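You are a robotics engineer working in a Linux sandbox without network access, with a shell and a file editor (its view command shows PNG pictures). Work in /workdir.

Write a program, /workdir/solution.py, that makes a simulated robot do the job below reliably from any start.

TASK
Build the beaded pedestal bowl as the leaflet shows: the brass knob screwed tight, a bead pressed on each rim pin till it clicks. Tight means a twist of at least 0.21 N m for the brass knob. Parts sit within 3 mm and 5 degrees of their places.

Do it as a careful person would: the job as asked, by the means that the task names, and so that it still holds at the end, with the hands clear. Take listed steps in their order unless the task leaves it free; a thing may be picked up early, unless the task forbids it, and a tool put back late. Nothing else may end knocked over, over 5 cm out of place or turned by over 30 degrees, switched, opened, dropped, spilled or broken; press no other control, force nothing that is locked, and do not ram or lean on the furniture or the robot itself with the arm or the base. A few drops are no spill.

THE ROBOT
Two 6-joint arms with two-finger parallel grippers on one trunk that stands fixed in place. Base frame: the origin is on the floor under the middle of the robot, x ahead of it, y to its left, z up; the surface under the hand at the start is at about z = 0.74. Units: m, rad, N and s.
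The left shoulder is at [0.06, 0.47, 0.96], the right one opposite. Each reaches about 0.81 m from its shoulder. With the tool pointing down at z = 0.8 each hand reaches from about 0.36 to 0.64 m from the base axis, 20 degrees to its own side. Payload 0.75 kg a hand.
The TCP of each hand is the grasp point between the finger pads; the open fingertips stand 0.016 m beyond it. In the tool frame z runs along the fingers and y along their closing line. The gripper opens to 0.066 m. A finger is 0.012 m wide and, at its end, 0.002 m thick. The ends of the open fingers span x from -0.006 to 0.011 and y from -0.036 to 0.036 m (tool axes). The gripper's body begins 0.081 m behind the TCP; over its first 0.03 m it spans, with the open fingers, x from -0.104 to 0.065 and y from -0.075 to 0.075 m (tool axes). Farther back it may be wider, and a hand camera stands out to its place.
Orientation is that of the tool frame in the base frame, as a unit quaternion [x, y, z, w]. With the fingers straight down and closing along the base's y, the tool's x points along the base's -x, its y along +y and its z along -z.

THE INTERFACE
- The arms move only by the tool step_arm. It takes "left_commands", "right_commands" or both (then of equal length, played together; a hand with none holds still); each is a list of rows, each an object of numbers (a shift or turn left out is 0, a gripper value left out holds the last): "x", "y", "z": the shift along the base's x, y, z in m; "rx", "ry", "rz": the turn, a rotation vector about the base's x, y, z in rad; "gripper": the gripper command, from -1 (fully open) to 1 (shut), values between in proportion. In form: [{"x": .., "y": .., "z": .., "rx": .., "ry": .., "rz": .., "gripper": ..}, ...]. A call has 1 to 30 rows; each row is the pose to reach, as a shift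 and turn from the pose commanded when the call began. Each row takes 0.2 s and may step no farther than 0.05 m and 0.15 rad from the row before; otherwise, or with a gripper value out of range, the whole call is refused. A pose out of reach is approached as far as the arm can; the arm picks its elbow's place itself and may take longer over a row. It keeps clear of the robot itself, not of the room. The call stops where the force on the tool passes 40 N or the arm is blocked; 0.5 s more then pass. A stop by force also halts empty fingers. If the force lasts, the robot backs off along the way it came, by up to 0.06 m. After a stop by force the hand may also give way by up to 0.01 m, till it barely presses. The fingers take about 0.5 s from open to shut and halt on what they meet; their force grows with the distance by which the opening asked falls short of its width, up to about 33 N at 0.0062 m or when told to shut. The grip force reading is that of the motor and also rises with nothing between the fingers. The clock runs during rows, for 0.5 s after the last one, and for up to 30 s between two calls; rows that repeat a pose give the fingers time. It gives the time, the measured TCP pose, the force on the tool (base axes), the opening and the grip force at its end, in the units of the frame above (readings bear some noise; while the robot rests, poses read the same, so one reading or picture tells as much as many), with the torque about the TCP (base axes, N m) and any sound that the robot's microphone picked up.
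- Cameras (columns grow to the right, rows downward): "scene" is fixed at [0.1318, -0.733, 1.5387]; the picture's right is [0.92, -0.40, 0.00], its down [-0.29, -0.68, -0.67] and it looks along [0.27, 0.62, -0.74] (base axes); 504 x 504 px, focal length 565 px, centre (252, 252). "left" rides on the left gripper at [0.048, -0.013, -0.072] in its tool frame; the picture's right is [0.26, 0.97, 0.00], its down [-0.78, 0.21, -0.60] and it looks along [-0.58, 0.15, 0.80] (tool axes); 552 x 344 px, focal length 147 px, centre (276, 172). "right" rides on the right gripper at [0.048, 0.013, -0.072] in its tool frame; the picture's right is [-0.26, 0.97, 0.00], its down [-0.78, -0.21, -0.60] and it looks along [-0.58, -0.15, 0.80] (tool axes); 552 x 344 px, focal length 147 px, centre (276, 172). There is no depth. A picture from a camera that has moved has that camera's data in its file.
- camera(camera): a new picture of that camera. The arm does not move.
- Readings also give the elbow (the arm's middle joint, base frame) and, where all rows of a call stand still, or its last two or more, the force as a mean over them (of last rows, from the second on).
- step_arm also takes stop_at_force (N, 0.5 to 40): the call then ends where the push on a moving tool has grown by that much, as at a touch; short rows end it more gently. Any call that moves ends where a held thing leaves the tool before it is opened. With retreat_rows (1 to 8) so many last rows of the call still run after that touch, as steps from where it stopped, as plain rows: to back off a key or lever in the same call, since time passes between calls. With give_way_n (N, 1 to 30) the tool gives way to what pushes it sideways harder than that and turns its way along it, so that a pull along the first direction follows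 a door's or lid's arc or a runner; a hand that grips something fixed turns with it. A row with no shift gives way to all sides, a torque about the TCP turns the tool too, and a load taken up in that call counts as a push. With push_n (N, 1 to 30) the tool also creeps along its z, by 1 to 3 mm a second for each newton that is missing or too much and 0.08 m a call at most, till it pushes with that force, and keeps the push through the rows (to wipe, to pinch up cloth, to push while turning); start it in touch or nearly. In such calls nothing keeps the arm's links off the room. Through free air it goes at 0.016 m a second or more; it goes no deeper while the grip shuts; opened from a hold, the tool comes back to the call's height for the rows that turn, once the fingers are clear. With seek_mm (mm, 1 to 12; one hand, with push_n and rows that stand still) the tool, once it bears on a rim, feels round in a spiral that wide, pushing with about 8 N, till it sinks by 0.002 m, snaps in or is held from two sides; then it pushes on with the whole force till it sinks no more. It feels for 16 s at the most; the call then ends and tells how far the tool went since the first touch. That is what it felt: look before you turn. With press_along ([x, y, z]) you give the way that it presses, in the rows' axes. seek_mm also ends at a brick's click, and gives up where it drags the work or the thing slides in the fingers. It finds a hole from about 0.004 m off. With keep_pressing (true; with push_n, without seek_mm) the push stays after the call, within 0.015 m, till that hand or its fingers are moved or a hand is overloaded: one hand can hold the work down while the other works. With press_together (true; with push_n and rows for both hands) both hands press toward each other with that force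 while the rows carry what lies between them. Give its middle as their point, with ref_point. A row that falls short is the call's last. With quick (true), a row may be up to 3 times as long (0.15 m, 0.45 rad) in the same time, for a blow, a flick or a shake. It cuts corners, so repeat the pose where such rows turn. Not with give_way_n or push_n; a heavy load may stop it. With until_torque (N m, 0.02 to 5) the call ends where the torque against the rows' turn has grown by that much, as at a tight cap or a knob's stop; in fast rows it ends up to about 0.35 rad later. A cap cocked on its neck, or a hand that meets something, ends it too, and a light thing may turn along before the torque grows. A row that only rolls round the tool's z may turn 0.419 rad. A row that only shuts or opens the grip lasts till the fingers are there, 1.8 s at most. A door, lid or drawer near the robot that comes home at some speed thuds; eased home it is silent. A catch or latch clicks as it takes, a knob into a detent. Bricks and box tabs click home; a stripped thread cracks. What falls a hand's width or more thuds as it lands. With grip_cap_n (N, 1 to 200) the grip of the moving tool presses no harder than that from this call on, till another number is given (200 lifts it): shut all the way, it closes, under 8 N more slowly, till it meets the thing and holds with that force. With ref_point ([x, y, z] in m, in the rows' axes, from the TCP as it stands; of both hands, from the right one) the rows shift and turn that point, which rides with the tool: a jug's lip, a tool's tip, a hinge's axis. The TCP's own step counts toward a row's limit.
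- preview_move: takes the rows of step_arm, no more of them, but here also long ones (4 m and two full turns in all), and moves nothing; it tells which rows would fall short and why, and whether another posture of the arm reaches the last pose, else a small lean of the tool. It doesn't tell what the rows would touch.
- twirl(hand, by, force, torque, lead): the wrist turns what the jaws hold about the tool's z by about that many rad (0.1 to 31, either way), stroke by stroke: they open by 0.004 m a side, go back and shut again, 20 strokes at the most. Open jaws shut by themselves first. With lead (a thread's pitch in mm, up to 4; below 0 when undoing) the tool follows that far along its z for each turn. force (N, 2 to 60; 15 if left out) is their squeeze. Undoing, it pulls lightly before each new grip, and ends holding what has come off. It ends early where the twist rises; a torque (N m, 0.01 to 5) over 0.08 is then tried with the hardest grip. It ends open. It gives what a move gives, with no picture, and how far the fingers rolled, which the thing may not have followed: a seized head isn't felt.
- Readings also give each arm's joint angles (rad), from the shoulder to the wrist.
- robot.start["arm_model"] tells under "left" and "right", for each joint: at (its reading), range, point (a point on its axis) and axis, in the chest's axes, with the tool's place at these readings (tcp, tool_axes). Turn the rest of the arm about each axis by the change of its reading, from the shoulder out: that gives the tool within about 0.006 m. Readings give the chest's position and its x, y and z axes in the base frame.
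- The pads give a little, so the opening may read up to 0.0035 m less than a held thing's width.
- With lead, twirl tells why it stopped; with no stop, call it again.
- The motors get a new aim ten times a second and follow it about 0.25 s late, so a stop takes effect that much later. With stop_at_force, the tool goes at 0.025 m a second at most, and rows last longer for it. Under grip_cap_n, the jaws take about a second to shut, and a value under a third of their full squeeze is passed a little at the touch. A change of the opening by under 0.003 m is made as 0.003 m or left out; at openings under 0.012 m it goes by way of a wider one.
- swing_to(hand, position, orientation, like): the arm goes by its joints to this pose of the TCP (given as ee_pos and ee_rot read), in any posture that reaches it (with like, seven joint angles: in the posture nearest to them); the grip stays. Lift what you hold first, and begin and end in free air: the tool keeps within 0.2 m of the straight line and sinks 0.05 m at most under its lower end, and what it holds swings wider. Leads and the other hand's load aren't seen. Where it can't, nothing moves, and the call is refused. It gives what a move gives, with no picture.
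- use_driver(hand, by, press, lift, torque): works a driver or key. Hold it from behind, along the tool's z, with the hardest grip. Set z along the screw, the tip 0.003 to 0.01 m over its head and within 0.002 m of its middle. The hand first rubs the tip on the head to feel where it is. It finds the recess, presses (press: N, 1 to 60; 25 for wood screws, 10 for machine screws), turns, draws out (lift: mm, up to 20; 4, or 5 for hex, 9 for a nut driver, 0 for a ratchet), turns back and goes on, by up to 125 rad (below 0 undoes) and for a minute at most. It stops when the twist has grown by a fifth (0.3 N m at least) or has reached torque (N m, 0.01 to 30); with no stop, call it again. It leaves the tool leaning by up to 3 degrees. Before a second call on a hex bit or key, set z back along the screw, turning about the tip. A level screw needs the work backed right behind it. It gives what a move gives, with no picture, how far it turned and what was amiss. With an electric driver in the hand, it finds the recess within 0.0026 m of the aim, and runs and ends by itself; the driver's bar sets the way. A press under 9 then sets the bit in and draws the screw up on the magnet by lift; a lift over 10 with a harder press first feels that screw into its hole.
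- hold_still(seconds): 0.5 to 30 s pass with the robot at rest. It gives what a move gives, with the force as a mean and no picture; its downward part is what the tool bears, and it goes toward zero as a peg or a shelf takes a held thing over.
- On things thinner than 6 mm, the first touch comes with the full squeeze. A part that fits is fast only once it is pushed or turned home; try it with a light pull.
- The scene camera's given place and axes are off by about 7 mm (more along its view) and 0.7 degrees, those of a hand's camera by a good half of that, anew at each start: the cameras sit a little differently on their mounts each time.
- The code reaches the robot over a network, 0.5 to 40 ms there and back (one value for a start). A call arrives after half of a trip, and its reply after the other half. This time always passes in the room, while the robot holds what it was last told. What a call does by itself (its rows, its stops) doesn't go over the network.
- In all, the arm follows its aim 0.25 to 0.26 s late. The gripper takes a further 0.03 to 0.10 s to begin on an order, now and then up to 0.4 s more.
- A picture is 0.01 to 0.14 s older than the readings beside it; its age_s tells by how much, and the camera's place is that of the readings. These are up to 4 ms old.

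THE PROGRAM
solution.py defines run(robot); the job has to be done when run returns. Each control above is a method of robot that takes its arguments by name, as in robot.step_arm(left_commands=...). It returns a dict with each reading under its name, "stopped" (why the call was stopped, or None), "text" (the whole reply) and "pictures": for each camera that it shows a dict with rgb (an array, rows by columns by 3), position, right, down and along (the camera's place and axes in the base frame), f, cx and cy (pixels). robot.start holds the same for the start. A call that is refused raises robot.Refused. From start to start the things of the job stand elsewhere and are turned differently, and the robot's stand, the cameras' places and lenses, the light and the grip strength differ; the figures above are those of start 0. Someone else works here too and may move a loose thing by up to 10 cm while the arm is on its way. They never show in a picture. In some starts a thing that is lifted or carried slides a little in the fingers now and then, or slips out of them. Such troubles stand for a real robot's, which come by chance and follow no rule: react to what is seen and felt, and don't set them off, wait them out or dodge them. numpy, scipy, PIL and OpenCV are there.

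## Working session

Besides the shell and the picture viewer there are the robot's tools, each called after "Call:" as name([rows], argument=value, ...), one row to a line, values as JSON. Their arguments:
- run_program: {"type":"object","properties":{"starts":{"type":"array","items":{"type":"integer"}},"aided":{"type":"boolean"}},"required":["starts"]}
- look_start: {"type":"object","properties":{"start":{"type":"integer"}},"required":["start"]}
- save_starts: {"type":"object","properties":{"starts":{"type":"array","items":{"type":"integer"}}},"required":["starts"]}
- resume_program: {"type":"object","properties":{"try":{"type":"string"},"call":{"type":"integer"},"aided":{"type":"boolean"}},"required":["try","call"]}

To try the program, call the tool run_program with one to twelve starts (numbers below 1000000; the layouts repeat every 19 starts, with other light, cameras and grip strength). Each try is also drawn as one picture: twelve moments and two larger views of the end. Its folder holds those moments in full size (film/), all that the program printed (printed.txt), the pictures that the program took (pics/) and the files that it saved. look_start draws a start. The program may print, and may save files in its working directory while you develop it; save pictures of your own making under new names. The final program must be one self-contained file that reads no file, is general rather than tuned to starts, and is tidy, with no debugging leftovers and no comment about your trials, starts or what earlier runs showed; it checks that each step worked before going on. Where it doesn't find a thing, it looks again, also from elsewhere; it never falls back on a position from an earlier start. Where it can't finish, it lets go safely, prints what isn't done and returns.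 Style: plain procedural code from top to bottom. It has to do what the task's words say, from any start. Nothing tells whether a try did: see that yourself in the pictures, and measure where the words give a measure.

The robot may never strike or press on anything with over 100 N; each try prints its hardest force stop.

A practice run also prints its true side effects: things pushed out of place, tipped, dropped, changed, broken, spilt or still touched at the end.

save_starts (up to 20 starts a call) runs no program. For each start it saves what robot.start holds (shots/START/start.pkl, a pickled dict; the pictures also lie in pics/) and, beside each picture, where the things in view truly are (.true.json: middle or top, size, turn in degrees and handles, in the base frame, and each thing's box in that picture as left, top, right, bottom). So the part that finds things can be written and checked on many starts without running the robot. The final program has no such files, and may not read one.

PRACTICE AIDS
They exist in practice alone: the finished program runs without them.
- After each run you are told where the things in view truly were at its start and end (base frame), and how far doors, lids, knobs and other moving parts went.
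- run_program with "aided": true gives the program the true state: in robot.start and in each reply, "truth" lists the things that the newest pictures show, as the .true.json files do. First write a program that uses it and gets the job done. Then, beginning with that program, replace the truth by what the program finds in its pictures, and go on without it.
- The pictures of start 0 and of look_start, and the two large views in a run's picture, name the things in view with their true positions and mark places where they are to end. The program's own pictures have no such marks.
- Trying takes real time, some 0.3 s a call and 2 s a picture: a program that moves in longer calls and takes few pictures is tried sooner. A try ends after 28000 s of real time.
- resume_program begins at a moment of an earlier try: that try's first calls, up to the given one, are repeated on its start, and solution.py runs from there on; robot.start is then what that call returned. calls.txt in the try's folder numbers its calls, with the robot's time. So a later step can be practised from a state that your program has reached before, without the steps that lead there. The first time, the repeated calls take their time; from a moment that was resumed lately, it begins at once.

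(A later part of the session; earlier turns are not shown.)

```bash
cd /workdir/dev && cat p2_vision.py; cat build.sh final.sh plan.txt inject.py wrap.py sum.py
```

```text
# ---------------------------------------------------------------- seeing the parts

def revolve(profile, n=96):
    a = np.arange(n) * 2 * np.pi / n
    return np.concatenate([np.c_[r * np.cos(a), r * np.sin(a), np.full(n, z)] for r, z in profile])


def ball_profile(r, half_axis, half_height):
    z = half_axis * np.sin(np.linspace(-1, 1, 21) * np.arcsin(half_height / half_axis))
    return np.c_[r * np.sqrt(1 - (z / half_axis) ** 2), z + half_height]


def shape(name, profile, blobs, solids, rings=(), tilts=(0,), **more):
    """A turned part; its frame is in the middle of its underside.

    profile: (radius, height) of its hull; blobs: ellipsoids (radius, half height, height) like its outline;
    solids: tubes (inner and outer radius, from, to) that contain it; tilts: the ways that it may lie, in degrees;
    rings: further edges (radius, height, facing up or down, darker inside).
    hold: the height where it is gripped; pad: where that lies in the tool's frame; width: the jaws' reading;
    pitches: leans of the tool for a grip; hole: the height of its hole's mouth; seat: its height in the bowl.
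    """
    profile = np.array(profile, float)
    bulk = revolve([(r, z) for _, r, low, high in solids for z in (low, high)], 24)
    return SimpleNamespace(name=name, skin=revolve(profile), blobs=blobs, solids=solids, bulk=bulk, rings=rings, tilts=tilts,
                           radius=profile[:, 0].max(), height=profile[:, 1].max(), **more)


RACK = shape('rack', [(0.008, 0.01)], [], [(0.0, 0.009, 0.0, 0.01)], hold=0.0)
PLINTH = shape('plinth', [(0.06, 0.001), (0.06, 0.0175)], [(0.06, 0.001, 0.0175), (0.06, 0.001, 0.001)],
               [(0.0, 0.06, 0.0, 0.018), (0.0, 0.004, 0.018, 0.111)], hold=0.009, seat=0.0)
FOOT = shape('foot', [(0.049, 0.0), (0.049, 0.002), (0.022, 0.052)], [(0.049, 0.001, 0.001), (0.022, 0.001, 0.052)],
             [(0.0, 0.049, 0.0, 0.008), (0.0, 0.042, 0.0, 0.017), (0.0, 0.033, 0.0, 0.028), (0.0, 0.026, 0.0, 0.052)],
             [(0.0037, 0.052, 1, False)],
             hold=0.045, pad=(0.002, 0.0, 0.011), width=0.045, pitches=(0, 15, -15, 30, -30), hole=0.049, seat=0.018)
COLLAR = shape('collar', ball_profile(0.02, 0.0135, 0.013), [(0.02, 0.0135, 0.013)], [(0.0, 0.02, 0.0, 0.026)],
               [(0.0037, 0.0255, 1, True)],
               hold=0.013, pad=(0.002, 0.0, 0.008), width=0.0378, pitches=(0, 15, -15, 30, -30), hole=0.0, seat=0.07)
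DISH = shape('dish', [(0.0851, 0.0518), (0.0848, 0.0564)], [(0.085, 0.002, 0.054), (0.0735, 0.001, 0.056)],
             [(0.0, 0.052, 0.0, 0.005), (0.036, 0.052, 0.005, 0.015), (0.048, 0.068, 0.015, 0.035), (0.062, 0.078, 0.035, 0.05),
              (0.069, 0.086, 0.05, 0.072)],
             [(0.0735, 0.0558, 1, False), (0.0035, 0.0042, 1, False)], hold=0.055, width=0.0066, hole=0.0, seat=0.0955)
KNOB = shape('knob', [(0.014, 0.0), (0.014, 0.015), (0.012, 0.0175), (0.007, 0.0195), (0.001, 0.02)], [(0.0145, 0.0145, 0.009)],
             [(0.0, 0.014, 0.0, 0.02)], [(0.0033, 0.0, -1, True)], (0, 90, 180),
             hold=0.011, pad=(0.002, 0.0, 0.01), width=0.0268, pitches=(0,), hole=0.0, seat=0.1)
BEAD = shape('bead', ball_profile(0.011, 0.011, 0.01), [(0.011, 0.011, 0.01)], [(0.0, 0.011, 0.0, 0.02)],
             [(0.0027, 0.019, 1, True), (0.0027, 0.001, -1, True)], (0, 30, 60, 90),
             hold=0.01, pad=(0.003, 0.0, 0.0097), width=0.0205, pitches=(-18, 18, -30, 30))
TABLE, ROD_TOP, DISH_FLOOR = -0.006, 0.111, 0.005
PIN_RING, PIN_FOOT, PIN_TOP, PIN_RADIUS, BEAD_SEAT = 0.079, 0.056, 0.071, 0.0022, 0.057
PIN_ANGLES = np.arange(12) * np.pi / 6
FINGER = np.array([(x, y, z) for z, x0, x1, y1 in ((0.017, -0.003, 0.009, 0.003), (-0.03, -0.012, 0.021, 0.026),
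                                                    (-0.05, -0.016, 0.028, 0.042), (-0.066, -0.03, 0.03, 0.042),
                                                    (-0.08, -0.06, 0.025, 0.042))
                   for x in (x0, x1) for y in (0.0, y1)])


def project(view, points):
    q = (points - view.c) @ view.R
    return view.f * q[..., :2] / np.maximum(q[..., 2:], 1e-4) + [view.cx, view.cy]


def sample(image, uv):
    uv = np.clip(uv - 0.5, -50, 5000).astype(np.float32)
    return cv2.remap(image, uv[..., 0], uv[..., 1], cv2.INTER_LINEAR)


def blot(mask, view, points, margin):
    hull = cv2.convexHull(np.clip(project(view, points), -3000, 3000).astype(np.float32)).round().astype(np.int32)
    cv2.fillConvexPoly(mask, hull, 0)
    cv2.polylines(mask, [hull], True, 0, 2 * margin + 1)


def prepare(view):
    """Add the picture as numbers, and where it is clear of the fingers."""
    view.image = view.rgb.astype(np.float32)
    view.clear = np.zeros(view.rgb.shape[:2], np.float32)
    view.clear[2:-2, 2:-2] = 1
    for side in (-1, 1):
        blot(view.clear, view, view.tool[0] + ((FINGER + [0, view.width / 2, 0]) * [1, side, 1]) @ view.tool[1].T, 1)
    return view


def outline(view, part, p, R):
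    """Points on the part's silhouette and rings, their outward normals in the picture, and their kind."""
    skin = p + part.skin @ R.T
    uv = project(view, skin)
    a = np.arange(0, 2 * np.pi, np.pi / (108 if part is DISH else 36))
    normal = np.c_[np.cos(a), np.sin(a)]
    index = (uv @ normal.T).argmax(0)
    keep = np.unique(index, return_index=True)[1]
    points, normals, kinds = [skin[index[keep]]], [normal[keep]], [np.zeros(len(keep), int)]
    for r, z, facing, dark in part.rings:
        sight = view.c - p - z * R[:, 2]
        if facing * sight @ R[:, 2] < 0.35 * length(sight):
            continue
        ring = p + revolve([(r, z)], 60 if r > 0.01 else 16) @ R.T
        uv = project(view, ring)
        along = np.roll(uv, 1, 0) - np.roll(uv, -1, 0)
        n = np.c_[along[:, 1], -along[:, 0]] / np.maximum(np.hypot(*along.T), 1e-6)[:, None]
        points.append(ring)
        normals.append(n * np.sign(((uv - uv.mean(0)) * n).sum()))
        kinds.append(np.full(len(ring), 2 if dark else 1))
    return np.concatenate(points), np.concatenate(normals), np.concatenate(kinds)


def peak(score):
    """Place (in samples, between them) and height of each row's maximum."""
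    k = np.clip(score.argmax(1), 1, score.shape[1] - 2)
    a, b, c = (score[np.arange(len(k)), k + i] for i in (-1, 0, 1))
    return k + np.clip(0.5 * (a - c) / np.minimum(a - 2 * b + c, -1e-6), -1, 1), np.where((b >= a) & (b >= c), b, 0)


def edge_offsets(view, uv, normal, kind, reach):
    """How far along its normal the picture's edge lies from each point, and how plain it is (0 to 1)."""
    t = np.arange(-reach - 1, reach + 1.01, 0.5)
    line = uv[:, None] + t[None, :, None] * normal[:, None]
    side = np.c_[-normal[:, 1], normal[:, 0]][:, None] * 0.6
    colour = (sample(view.image, line - side) + sample(view.image, line + side)) / 2
    rise = colour[:, 4:] - colour[:, :-4]
    bright = rise.mean(2)
    strength = abs(bright) + 1.5 * np.linalg.norm(rise - bright[..., None], axis=2)
    strength = np.where(kind[:, None] == 2, np.maximum(bright, 0), strength)
    place, height = peak(strength * (1 - 0.3 * (t[2:-2] / reach) ** 2))
    offset = t[2] + 0.5 * place
    seen = sample(view.clear, uv[:, None] + (offset[:, None] + [-1.5, 1.5])[..., None] * normal[:, None]).min(1) > 0.99
    return offset, np.clip((height - 5) / 20, 0, 1), seen


def pin_points(p, R, z):
    return p + np.c_[PIN_RING * np.cos(PIN_ANGLES), PIN_RING * np.sin(PIN_ANGLES), np.full(12, z)] @ R.T


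def pin_offsets(view, p, R, reach):
    """The same for the sides of the pins, as yellow stripes on the dark dish."""
    base, top = pin_points(p, R, PIN_FOOT), pin_points(p, R, PIN_TOP)
    out = []
    for k in range(12):
        a, b = project(view, np.array([base[k], top[k]]))
        if (base[k] - view.c) @ view.R[:, 2] < 0.02:
            continue
        middle = (base[k] + top[k]) / 2
        n = np.array([b[1] - a[1], a[0] - b[0]]) / max(length(b - a), 1e-6)
        across = np.cross(R[:, 2], middle - view.c)
        half = abs((project(view, middle + PIN_RADIUS * across / max(length(across), 1e-9)) - project(view, middle)) @ n)
        t = np.arange(-reach, reach + 0.01, 0.5)
        for share in (0.15, 0.5, 0.85):
            point = base[k] + share * (top[k] - base[k])
            line = project(view, point) + (t[None] + (half * np.array([-0.6, 0, 0.6, -1, 1]) + [0, 0, 0, -2, 2])[:, None])[..., None] * n
            colour = sample(view.image, line)
            yellow = (colour[..., 0] + colour[..., 1] - 2 * colour[..., 2]) / (colour.sum(2) + 60)
            place, height = peak((yellow[:3].mean(0) - yellow[3:].max(0))[None])
            seen = sample(view.clear, line).min() > 0.99
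            out.append((point, n, t[0] + 0.5 * place[0], np.clip((height[0] - 0.04) / 0.12, 0, 1), seen, 3))
    return [[np.array(column) for column in zip(*out)]] if out else []


def without(view, parts):
    """The view with these (part, p, R) blotted out."""
    view = SimpleNamespace(**{**vars(view), 'clear': view.clear.copy()})
    for part, p, R in parts:
        blot(view.clear, view, p + part.bulk @ R.T, 2)
    return view


def features(view, part, p, R, reach, beads=()):
    """A part's edge points with normal, offset, plainness, whether in sight, and kind (3: pins and the beads on them)."""
    seats = pin_points(p, R, BEAD_SEAT)[list(beads)]
    bare = without(view, [(BEAD, seat, R) for seat in seats]) if beads else view
    points, normal, kind = outline(view, part, p, R)
    found = [[points, normal, *edge_offsets(bare, project(view, points), normal, kind, reach), kind]]
    if part is DISH:
        found += pin_offsets(bare, p, R, reach)
    for seat in seats:
        columns = [column[::3] for column in features(view, BEAD, seat, R, reach)]
        found.append(columns[:5] + [np.full(len(columns[0]), 3)])
    return [np.concatenate(column) for column in zip(*found)]


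def fit_part(views, part, p0, R0, spread, axes=np.eye(3), reaches=(6, 4, 3, 2, 2), beads=()):
    """Fit a part's pose to pictures. spread: how far off its place (3, along the axes) and turn (3) may be."""
    p, R, swell = p0.copy(), R0.copy(), 0.0
    prior = np.diag(1 / np.r_[spread, 0.4] ** 2)
    prior[:3, :3] = axes @ prior[:3, :3] @ axes.T
    for reach in reaches:
        rows, misses, weights, kinds = [], [], [], []
        for view in views:
            found = features(view, part, p, R, reach, beads)
            seen = found[4] & ((found[0] - view.c) @ view.R[:, 2] > 0.02)
            points, normal, offset, quality, _, kind = (column[seen] for column in found)
            q = (points - view.c) @ view.R
            pull = np.c_[normal, -(normal * q[:, :2]).sum(1) / q[:, 2]] * (view.f / q[:, 2:]) @ view.R.T
            rows.append(np.c_[pull, np.cross(points - p, pull), kind == 0])
            misses.append(offset - swell * (kind == 0))
            weights.append(quality)
            kinds.append(kind)
        J, miss, quality, kind = (np.concatenate(column) for column in (rows, misses, weights, kinds))
        step = np.zeros(7)
        for soft in (reach, reach / 2, max(reach / 4, 0.7), max(reach / 4, 0.7)):
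            w = quality / (1 + ((miss - J @ step) / soft) ** 2) ** 2 / 0.7 ** 2
            H = (J * w[:, None]).T @ J + prior
            step = np.linalg.solve(H, J.T @ (w * miss) - prior @ np.r_[gap(p, R, p0, R0), swell])
        p, R, swell = p + step[:3], turn(step[3:6]) @ R, swell + step[6]
    agree = (abs(miss - J @ step) < 0.9) & (quality > 0.25)
    share = [agree[kind == k].mean() if (kind == k).sum() >= 6 else np.nan for k in range(4)]
    return SimpleNamespace(p=p, R=R, swell=swell, outline=share[0], ring=np.fmax(share[1], share[2]), pins=share[3],
                           count=int(agree.sum()), doubt=np.sqrt(np.diag(np.linalg.inv(H))))


def edge_field(view):
    """The picture's edges as vectors of twice their direction, of length up to 1; the grid's lines are left out."""
    if not hasattr(view, 'edges'):
        plain = np.log(cv2.morphologyEx(view.rgb, cv2.MORPH_OPEN, np.ones((3, 3), np.uint8)).astype(np.float32) + 25)
        bright = plain.mean(2, keepdims=True)
        soft = cv2.GaussianBlur(np.concatenate([bright, 2.5 * (plain - bright)], 2), (0, 0), 1.4)
        gx, gy = cv2.Sobel(soft, -1, 1, 0) / 8, cv2.Sobel(soft, -1, 0, 1) / 8
        scale = view.clear / ((gx * gx + gy * gy).sum(2) + 0.02 ** 2)
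        view.edges = np.dstack([(gx * gx - gy * gy).sum(2) * scale, 2 * (gx * gy).sum(2) * scale, view.clear])
    return view.edges


def blob_votes(view, centres, radius, half):
    """For ellipsoids at these places: how well edges follow their outlines, and what share of them is in sight."""
    size = np.float32([radius, radius, half])
    eye = (view.c - centres).astype(np.float32) / size
    far = np.linalg.norm(eye, axis=1, keepdims=True).clip(1.01)
    side = np.cross(UP.astype(np.float32), eye + np.float32(1e-5))
    side /= np.linalg.norm(side, axis=1, keepdims=True)
    rim = np.sqrt(1 - 1 / far ** 2)
    frame = np.stack([side * rim, np.cross(eye / far, side) * rim, eye / far ** 2 - eye], 1) * size @ view.R.astype(np.float32)
    a = np.arange(24) * np.pi / 12
    x, y, z = (frame[..., i] @ np.float32([np.cos(a), np.sin(a), np.ones(24)]) for i in range(3))
    u, v = (np.float32(view.f) * w / np.maximum(z, 1e-3) for w in (x, y))
    du, dv = np.roll(u, 1, 1) - np.roll(u, -1, 1), np.roll(v, 1, 1) - np.roll(v, -1, 1)
    edge = sample(edge_field(view), np.stack([u + np.float32(view.cx), v + np.float32(view.cy)], -1))
    span = du * du + dv * dv + 1e-6
    seen = edge[..., 2] * (z > 0.03) * np.clip(np.sqrt(span) / 4, 0, 1)
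    return ((edge[..., 0] * (dv * dv - du * du) - 2 * edge[..., 1] * du * dv) / span * seen).mean(1), seen.mean(1)


def ground(points):
    """The height of the mat or the table under points."""
    return np.where((abs(points[..., :2]) < MAT_HALF).all(-1), 0.0, TABLE)


def likely_places(views, part, middle, half, lift, most):
    """The places in a rectangle, so far over the ground, where the part's outline shows best in the pictures."""
    step = 0.003
    x, y = (np.arange(m - h, m + h + step, step) for m, h in zip(middle, half))
    places = np.stack(np.meshgrid(x, y, [lift], indexing='ij'), -1).reshape(-1, 3)
    places[:, 2] += ground(places)
    votes, seen = np.zeros(len(places)), np.zeros(len(places))
    for view in views:
        for radius, half_height, height in part.blobs:
            for first in range(0, len(places), 20000):
                rows = slice(first, first + 20000)
                more = blob_votes(view, places[rows] + height * UP, radius, half_height)
                votes[rows], seen[rows] = votes[rows] + more[0], seen[rows] + more[1]
    score, out = votes / (seen + 0.7 * len(part.blobs)), []
    for _ in range(most):
        best = score.argmax()
        out.append((places[best], score[best]))
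        score[np.linalg.norm(places - places[best], axis=1) < max(part.radius, 0.012)] = -1
    return out
#!/bin/bash
# build.sh [-i] [extra files]: dev build with wrapper (-i: with injected troubles)
cd /workdir; I=""; if [ "$1" = "-i" ]; then I=dev/inject.py; shift; fi
cat dev/p[1-9]_*.py "$@" dev/wrap.py $I > solution.py; python -m py_compile solution.py
#!/bin/bash
cd /workdir; cat dev/p[1-5]_*.py | grep -v '^ *checkpoint(' | sed 's/\[:NBEADS\]//' > solution.py; python -m py_compile solution.py; grep -c . solution.py
{30: dict(n=1, drops=[('foot',1,0.5),('knob',1,0.9),('bead',2,0.8)]),
 31: dict(n=1, moves=[('knob',(-0.035,-0.035,0.0))], drops=[('bead',1,0.4)]),
 32: dict(n=1, drops=[('dish',1,0.4),('knob',2,0.6)]),
 33: dict(n=2, drops=[('collar',1,0.6),('bead',1,0.9)]),
 34: dict(n=2, drops=[('knob',1,0.3),('bead',0,0.6)]),
 35: dict(n=2, drops=[('foot',0,0.6),('bead',2,0.5),('bead',3,0.5)]),
 36: dict(n=1, drops=[('collar',2,0.9),('dish',0,0.6),('knob',3,0.5)]),
 37: dict(n=1, drops=[('foot',2,0.8),('knob',0,0.6),('bead',1,0.7)]),
}

# ---- development: injected troubles ----
import os as _os
_START = int(_os.getcwd().split('start')[-1]); _rng = np.random.default_rng(_START)
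PLAN = eval(open('/workdir/dev/plan.txt').read()).get(_START, {})
NBEADS = PLAN.get('n', 1)
_drops = list(PLAN.get('drops', []))     # (part name, which call after the grip, share of the rows)
_count = [0]
_getattr = _Spy.__getattr__
def _spy_getattr(self, name):
    f = _getattr(self, name)
    if name != 'step_arm': return f
    def call(**kw):
        if not S.carried: _count[0] = 0
        elif _drops and _drops[0][0] == S.carried.part.name and S.width > 0.003:
            _count[0] += 1
            if _count[0] > _drops[0][1]:
                rows = kw['right_commands']; k = max(1, int(_drops.pop(0)[2] * len(rows)))
                rows = [dict(r) for r in rows[:k + 1]]; rows[-1]['gripper'] = jaws(S.carried.part.width + 0.008)
                if len(rows) > 2: rows[-2]['gripper'] = rows[-1]['gripper']
                f(right_commands=rows); r = dict(f(right_commands=[dict(gripper=1.0)])); r['stopped'] = 'injected slip'
                print('INJ drop', S.carried.part.name, 'tcp base', r['right_ee_pos']); _count[0] = 0
                return r
        return f(**kw)
    return call
_Spy.__getattr__ = _spy_getattr
_checkpoint = checkpoint
def checkpoint(name):
    _checkpoint(name)
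    if name == 'stock':
        for pname, to in PLAN.get('moves', []):
            part = globals()[pname.upper()]; item = fetch(part); old = S.things.index(item) if False else None
            was = [t for t in _stock if t[0] is item][0]
            R = S.R; p = tool_for(np.array(to), R)
            travel(p[0] + 0.02 * UP, p[1]); look(); move((p[0] - 0.001 * UP, p[1]), step=0.003, free=False); let_go()
            travel(at_height(S.p, 0.2), S.R); item.p, item.R = was[1], was[2]
            print('INJ moved', pname, to)
_take = take_stock
def take_stock(views):
    global _stock
    _take(views); _stock = [(t, t.p, t.R) for t in S.things]


# ---- development wrapper (not part of the final program) ----
import pickle as _pickle, time as _time, traceback as _tb
_inner_run = run
_out = open('trace.txt', 'w', buffering=1); _print = print
def print(*a, **k):
    _print(*a, file=_out)
    if str(a[0]).startswith(('Traceback', 'wall', 'Not done', 'Done', 'Stopped', 'Pin ', 'The ')): _print(str(a[0])[-300:])
class _Spy:
    def __init__(self, robot):
        self._r = robot; self.Refused = robot.Refused; self.start = robot.start
        self.log = [dict(call='start', args={}, reply=self._plain(robot.start))]
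    def _plain(self, r):
        d = {k: v for k, v in r.items() if k != 'pictures'}
        d['pictures'] = {c: dict(p) for c, p in r.get('pictures', {}).items()}
        return d
    def __getattr__(self, name):
        f = getattr(self._r, name)
        def call(**kw):
            try:
                r = f(**kw)
            except self._r.Refused as e:
                self.log.append(dict(call=name, args=kw, refused=str(e))); raise
            self.log.append(dict(call=name, args=kw, reply=self._plain(r)))
            return r
        return call
NBEADS = 12
def run(robot):
    global SPY
    t0 = _time.time()
    SPY = _Spy(robot)
    try:
        _inner_run(SPY)
    except Exception:
        print(_tb.format_exc())
    finally:
        _pickle.dump(SPY.log, open('log.pkl', 'wb')); print('wall %.0f cpu %.0f' % (_time.time() - t0, _time.process_time()))

def checkpoint(name):
    _pickle.dump({k: v for k, v in vars(S).items() if k != 'robot'}, open('state_%s.pkl' % name, 'wb'))
    print('CHECKPOINT', name, 'call', len(SPY.log) - 1 + getattr(S, 'calls0', 0))
def restore(robot, run, name, calls0):
    vars(S).update(_pickle.load(open('/workdir/runs/%s/state_%s.pkl' % (run, name), 'rb')))
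    S.robot = robot; S.calls0 = calls0; S.exact = getattr(S, 'exact', True)
    for t in getattr(S, 'things', []): t.part = globals()[t.part.name.upper()]; t.strayed = getattr(t, 'strayed', False)
    np.set_printoptions(suppress=True, linewidth=200, precision=2)
def say(tag, p=None, R=None):
    r = S.reply
    print(tag, 'p', np.round(S.p * 1000, 1), '' if p is None else 'miss ' + str(np.round(gap(S.p, S.R, p, R) * 1000, 1)), 'w %.1f' % (S.width * 1000), 'F', r['right_force'], 'bend', np.round(S.bend * 1000, 1), r['stopped'] or '', r.get('sound', ''), '#%d' % (len(SPY.log) - 1))
def tell(tag, f):
    print(tag, 'p', np.round(f.p * 1000, 1), 'rot', np.round(np.degrees(turn_of(f.R)), 1), 'swell %.2f out %.2f ring %.2f pins %.2f n %d' % (f.swell, f.outline, f.ring, f.pins, f.count), 'doubt', np.round(f.doubt[:6] * 1000, 1))

np.set_printoptions(suppress=True, linewidth=200, precision=2)
def _n(): return '#%d' % (len(SPY.log) - 1)
def _trace(name, show):
    if name not in globals(): return
    f = globals()[name]
    def g(*a, **k):
        r = f(*a, **k)
        print(name, show(r, *a, **k), _n())
        return r
    globals()[name] = g
_fit = fit_part; _last = [None]
def fit_part(*a, **k):
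    _last[0] = _fit(*a, **k); return _last[0]
def _lf():
    f = _last[0]; return 'p %s tilt %s sw %.2f out %.2f ring %.2f pins %.2f n %d' % (np.round(f.p * 1000, 1), np.round(np.degrees(f.R[:2, 2]), 1), f.swell, f.outline, f.ring, f.pins, f.count)
def _arm(): return 'tcp %s w %.1f F %s %s' % (np.round(S.p * 1000, 1), S.width * 1000, S.reply['right_force'], 'STOP' if S.reply['stopped'] else '')
_trace('confirm', lambda r, item, *a, **k: '%s %s %s' % (item.part.name, r, _lf()))
_trace('see_held', lambda r, *a, **k: 'True held %s tilt %s' % (np.round(S.held[0] * 1000, 1), np.round(np.degrees(held()[1][:2, 2]), 1)) + ' last ' + _lf()[_lf().index('sw'):])
_trace('plan_grip', lambda r, item, *a, **k: '%s %s' % (item.part.name, None if r is None else 'lean %s yaw %.0f' % (np.round(np.degrees(lean_and_yaw(r)[0][:2])), np.degrees(lean_and_yaw(r)[1]))))
_trace('settle', lambda r, t, point=np.zeros(3), *a, **k: 'miss %s step %s %s' % (np.round((S.p + S.R @ point - t) * 1000, 1), np.round(fine_step(point, t)[FINE] * 1000, 1), _arm()))
_trace('thread_on', lambda r, tip, h, *a: '%s hole %s %s' % (r, np.round((held()[0] + h * held()[1][:, 2] - tip) * 1000, 1), _arm()))
_trace('take_stock', lambda r, *a: ' '.join('%s%s' % (t.part.name, np.round(t.p * 1000).astype(int)) for t in S.things if t.part is not RACK))
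_trace('search', lambda r, part: [(part.name, np.round(centre(t) * 1000, 1), t.R[:, 2]) for t in loose(part) if t.strayed])
_trace('places_round', lambda r, part, spot: '%s %s -> %s' % (part.name, np.round(spot * 1000), [np.round(p * 1000).astype(int).tolist() for p in r[:5]]))
_trace('fit_any_way', lambda f, views, part, p: None if f is None else '%d views centre %s axis %s sw %.2f out %.2f ring %.2f pins %.2f n %d' % (len(views), np.round((f.p + part.hold * f.R[:, 2]) * 1000, 1), f.R[:, 2], f.swell, f.outline, f.ring, f.pins, f.count))
_trace('plan_rest', lambda r: None if r is None else 'tcp %s lean %s tilt %.0f' % (np.round(r[0] * 1000), np.round(np.degrees(lean_and_yaw(r[1])[0][:2])), np.degrees(tilt((r[1] @ S.held[1])[2, 2]))))
_trace('fell_into_place', lambda r, item, seat: '%s %s' % (r, np.round(item.p * 1000)))
_trace('slide_down_rod', lambda r, item: '%s %s off %s' % (r, item.part.name, np.round((item.p - on_axis(item.part.seat)) * 1000, 1)))
_trace('let_go', lambda r, *a, **k: _arm())
_trace('tighten', lambda r, felt: '%.2f %s %s' % (r, felt[-14:], _arm()))
_trace('stroke', lambda r, *a, **k: '%s q6 %.2f T %s %s' % (r, S.q[5], S.reply['right_wrist_torque'], _arm()))
_trace('see_stack', lambda r, *a, **k: '%s yaw %.1f %s' % (r, np.degrees(turn_of(_last[0].R)[2]), _lf()))
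_trace('press_bead', lambda r, k: 'pin %d t %.0f' % (k, S.reply['time']))
_trace('plan_pin', lambda r, k: 'pin %d lean %s yaw %.0f' % (k, np.round(np.degrees(lean_and_yaw(r)[0][:2])), np.degrees(lean_and_yaw(r)[1])))
_note = note
def note(reply):
    _note(reply)
    if reply.get('stopped') or 'heard' in reply: print('   !!', reply.get('stopped'), reply.get('heard'), _arm(), _n())
def truth(tag='', names=('plinth', 'dish', 'knob')):
    r = S.robot.camera(camera='scene')
    print('   ', tag, ' | '.join('%s %s y%s t%s' % (t['name'].split()[-1], np.round(np.array(t['centre']) * 1000).astype(int), t['yaw'], t['tilt']) for t in r.get('truth', []) if t['name'].split()[-1] in names))
import sys,re,glob,numpy as np
def nums(s): return np.array([float(x) for x in s.split()])
for f in sorted(glob.glob('/workdir/runs/%s_*/trace.txt'%sys.argv[1])):
    print('==',f.split('/')[-2]); part='';H=[];T=[];out=[]
    def flush():
        if H:
            h=np.array(H); d=np.abs(h-h[0]).max(0)
            if len(sys.argv)>2 or d.max()>0.8 or len(T)>1 or not ok: out.append('%s d%s %s%s'%(part,np.round(d,1),' '.join(T),'' if ok else ' SEEFAIL'))
    ok=True
    for l in open(f):
        if l.startswith('plan_grip'): flush(); part=l.split()[1]; H=[];T=[];ok=True
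        if l.startswith('see_held'):
            H.append(nums(re.search(r'held \[(.*?)\]',l).group(1))); ok&=l.split()[1]=='True'
        if l.startswith('thread_on'): T.append(l.split()[1][0]+re.sub(r'\s+',' ',re.search(r'hole (\[.*?\])',l).group(1)))
        if l.startswith(('search','places_round','fit_any','plan_rest','fell_','The ','Pin ','Stopped','Traceback','Not done','<run','INJ','    NOW','slide_down_rod False')) or l.startswith('confirm') and 'False' in l or '!!' in l and 'torque grew' not in l and 'None snap' not in l: flush(); H=[]; out.append(l.strip()[:230])
    flush()
    txt=open(f).read()
    print('\n'.join('  '+o for o in out)); print('  snaps',[float(x) for x in re.findall(r'None snap.*, ([-\d.]+)\]',txt)],'withstands',re.findall(r'tighten ([\d.]+)',txt),re.findall(r'wall \d+',txt))
```

```bash
cd /workdir && cat dev/tl.py; grep -n "" runs/039_start31/trace.txt | sed -n 1,60p | cut -c1-220; ls runs | tail -40
```

```text
import sys; from view import *
L=load(sys.argv[1]); a,b=int(sys.argv[2]),int(sys.argv[3])
np.set_printoptions(suppress=True,linewidth=220,precision=3)
for i in range(a,min(b+1,len(L))):
    e=L[i]; r=e.get('reply',{})
    rows=e['args'].get('right_commands')
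    d='' if not rows else 'n=%d last=%s'%(len(rows),np.array([rows[-1].get(k,0) for k in 'x y z rx ry rz gripper'.split()]))
    print(i,e['call'],d,{k:v for k,v in e['args'].items() if k not in('right_commands','camera','position','orientation','like')},'t',r.get('time'),r.get('right_ee_pos'),r.get('right_joint angles'),'w',r.get('right_gripper_width'),'F',r.get('right_force'),r.get('stopped') or '',r.get('heard',''),e.get('refused',''))
1:take_stock plinth[50  0  0] foot[-85 125   0] collar[-100   30    0] dish[ 50 255   0] knob[-100  -50    0] bead[ -90 -297   10] bead[  51 -296   10] bead[ -20 -296   10] bead[ -90 -244   10] bead[  50 -140   10] bead[
2:CHECKPOINT stock call 25
3:plan_grip knob lean [-0.  0.] yaw -177 #25
4:confirm knob True p [-99.8 -49.8  -0. ] tilt [0. 0.] sw -0.30 out 0.94 ring nan pins nan n 68 #27
5:confirm knob True p [-99.9 -49.7  -0. ] tilt [0. 0.] sw -0.32 out 1.00 ring nan pins nan n 72 #29
6:settle miss [-0.3 -0.5  0.1] step [ 0.3  0.9 -3.3] tcp [-102.3  -50.4   21.1] w 42.9 F [-3.9, -3.8, 1.0]  #32
7:see_held True held [ 1.6 -0.2 21.5] tilt [-0.3 -0.9] last sw -0.21 out 0.99 ring nan pins nan n 71 #35
8:let_go tcp [-34.2 -33.9  20.9] w 42.9 F [-2.5, -3.1, 2.0]  #40
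9:INJ moved knob (-0.035, -0.035, 0.0)
10:plan_grip foot lean [-0.  0.] yaw 60 #42
11:confirm foot True p [-84.8 125.1  -0. ] tilt [0. 0.] sw -0.31 out 1.00 ring 0.94 pins nan n 87 #44
12:confirm foot True p [-84.9 125.   -0.1] tilt [-0.  0.] sw -0.41 out 1.00 ring 1.00 pins nan n 80 #46
13:settle miss [ 0.1 -0.1 -0.4] step [-0.7  0.8  0.6] tcp [-83.7 126.7  55.6] w 60.8 F [3.8, 6.5, -2.4]  #50
14:see_held True held [ 2.  -0.  56.9] tilt [0.9 0.8] last sw 0.29 out 1.00 ring 0.81 pins nan n 75 #53
15:see_held True held [ 2.   0.  56.8] tilt [0.1 0.3] last sw 0.09 out 0.97 ring 0.88 pins nan n 74 #56
16:see_stack True yaw 0.0 p [50.2  0.2 -0. ] tilt [-0.  0.] sw -0.13 out 0.83 ring nan pins nan n 57 #56
17:see_held True held [ 2. -0. 57.] tilt [ 0.2 -0.2] last sw 0.04 out 1.00 ring 0.75 pins nan n 75 #58
18:see_held True held [ 2. -0. 57.] tilt [ 0. -0.] last sw 0.07 out 1.00 ring 0.75 pins nan n 75 #60
19:settle miss [0.3 0.6 2.2] step [ 4.3 -1.4  1. ] tcp [ 51.    2.  121.2] w 45.1 F [-1.0, -0.9, 0.2]  #65
20:thread_on True hole [ 0.1  0.1 -4. ] tcp [ 50.8   1.6 115. ] w 45.1 F [-3.0, -2.6, 0.4]  #66
21:see_held True held [ 2.1  0.  57.2] tilt [0.5 0.4] last sw 0.04 out 1.00 ring 0.56 pins nan n 73 #69
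22:let_go tcp [49.6  1.  72.9] w 61.0 F [2.0, 1.2, 2.4]  #70
23:slide_down_rod True foot off [0.  0.4 0. ] #70
24:plan_grip collar lean [ 0. -0.] yaw 56 #70
25:confirm collar True p [-99.7  30.1  -0. ] tilt [-0. -0.] sw -0.14 out 1.00 ring 1.00 pins nan n 88 #73
26:confirm collar True p [-99.8  30.2  -0. ] tilt [-0. -0.] sw -0.03 out 0.95 ring 0.75 pins nan n 75 #75
27:settle miss [-0.3 -0.8 -1. ] step [-2.3  1.5 -2.2] tcp [-99.  31.  20.] w 54.0 F [3.5, 5.5, -3.7]  #77
28:see_held True held [ 0.8 -0.1 20.6] tilt [0.5 0.3] last sw 0.03 out 0.90 ring 0.88 pins nan n 79 #80
29:see_held True held [ 0.5 -0.1 20.9] tilt [ 0.3 -0.3] last sw 0.12 out 0.89 ring 1.00 pins nan n 80 #83
30:see_stack True yaw 0.0 p [50.2  0.2 -0. ] tilt [-0.  0.] sw -0.23 out 1.00 ring nan pins nan n 46 #83
31:see_held True held [ 0.5 -0.1 21. ] tilt [0.5 0.4] last sw 0.22 out 0.89 ring 1.00 pins nan n 80 #85
32:see_held True held [ 0.5 -0.1 21. ] tilt [0.  0.2] last sw 0.23 out 0.89 ring 1.00 pins nan n 80 #87
33:settle miss [0.9 0.6 5.2] step [10.4  0.7  0.3] tcp [ 51.2   1.4 137.3] w 37.8 F [-1.0, -0.4, 0.2]  #89
34:thread_on True hole [-0.3 -0.5 -6.2] tcp [ 50.2   0.5 125.9] w 37.8 F [-3.4, -2.1, 1.6]  #91
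35:see_held True held [ 0.4 -0.  20.6] tilt [-1.3 -1.7] last sw 0.09 out 0.88 ring 0.50 pins nan n 71 #94
36:let_go tcp [50.2  0.2 91.4] w 53.7 F [-3.2, -2.3, 1.1]  #95
37:slide_down_rod True collar off [ 0.2 -0.1  2.5] #95
38:plan_grip dish lean [32. -8.] yaw -15 #95
39:confirm dish True p [ 50.3 255.3  -0.3] tilt [-0.  0.] sw -0.43 out 0.98 ring 0.87 pins 1.00 n 120 #98
40:confirm dish True p [ 50.4 255.3  -0.3] tilt [0. 0.] sw -0.38 out 0.97 ring 0.80 pins 0.86 n 81 #100
41:settle miss [-0.3  0.2  0.4] step [ 0.6 -2.3 -1.1] tcp [ 31.6 185.9  45.3] w 29.7 F [-0.7, -1.2, 1.3]  #102
42:see_held True held [ 0.6 35.  77.8] tilt [-0.1  2.3] last sw 0.01 out 0.48 ring 0.31 pins 0.44 n 28 #105
43:see_held True held [ 0.8 35.  78.3] tilt [ 0.3 -0.8] last sw 0.07 out 0.38 ring 0.17 pins 0.11 n 18 #108
44:see_stack True yaw 0.0 p [50.5  0.3 -0. ] tilt [-0.  0.] sw -0.26 out 1.00 ring nan pins nan n 68 #108
45:see_held True held [ 0.8 34.8 78.2] tilt [0.6 0.3] last sw -0.05 out 0.20 ring 0.03 pins 0.18 n 8 #110
46:see_held True held [ 0.7 34.9 78.3] tilt [-0.6  0.2] last sw 0.05 out 0.23 ring 0.17 pins 0.11 n 14 #112
47:settle miss [1.3 0.8 7.6] step [15.6 -1.2 -0.5] tcp [ 32.4 -69.7 163.1] w 6.5 F [1.7, -0.4, -0.1]  #116
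48:thread_on True hole [-0.6  0.2 -7.5] tcp [ 31.3 -69.8 149. ] w 6.5 F [-1.4, 1.8, 0.6]  #118
49:see_held True held [ 0.5 35.2 78.4] tilt [-1.  -0.8] last sw 0.06 out 0.27 ring 0.17 pins 0.11 n 15 #121
50:let_go tcp [ 32.5 -70.7 142. ] w 29.7 F [-1.0, -1.5, 1.2]  #122
51:slide_down_rod True dish off [1.  1.4 3.2] #122
52:CHECKPOINT dish call 122
53:plan_grip knob lean [-0.  0.] yaw 168 #122
54:confirm knob False p [-100.4  -47.5    0. ] tilt [-0.  0.] sw -0.11 out 0.44 ring nan pins nan n 32 #126
55:places_round knob [-100.  -50.    0.] -> [[-32, -36, 0]] #136
56:fit_any_way 3 views centre [-31.7 -34.1  11.6] axis [0.03 0.02 1.  ] sw -0.26 out 0.90 ring nan pins nan n 194 #145
57:search [('knob', array([-31.7, -34.1,  11.6]), array([0.03, 0.02, 1.  ]))] #145
58:plan_grip knob None #145
59:plan_grip knob lean [  5. -39.] yaw -173 #145
60:confirm knob True p [-32.  -34.5   0.6] tilt [1.5 1.1] sw -0.20 out 0.88 ring nan pins nan n 63 #148
031_start15
031_start16
031_start17
031_start9
032_start1
032_start2
032_start9
033_start1
033_start2
033_start5
033_start9
034_start1
034_start11
034_start2
034_start3
034_start5
034_start9
035_start1
036_start2
037_start6
038_start18
038_start19
038_start20
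038_start21
038_start22
038_start23
038_start24
038_start25
038_start26
038_start27
038_start28
038_start29
039_start30
039_start31
039_start32
039_start33
039_start34
039_start35
039_start36
039_start37
```

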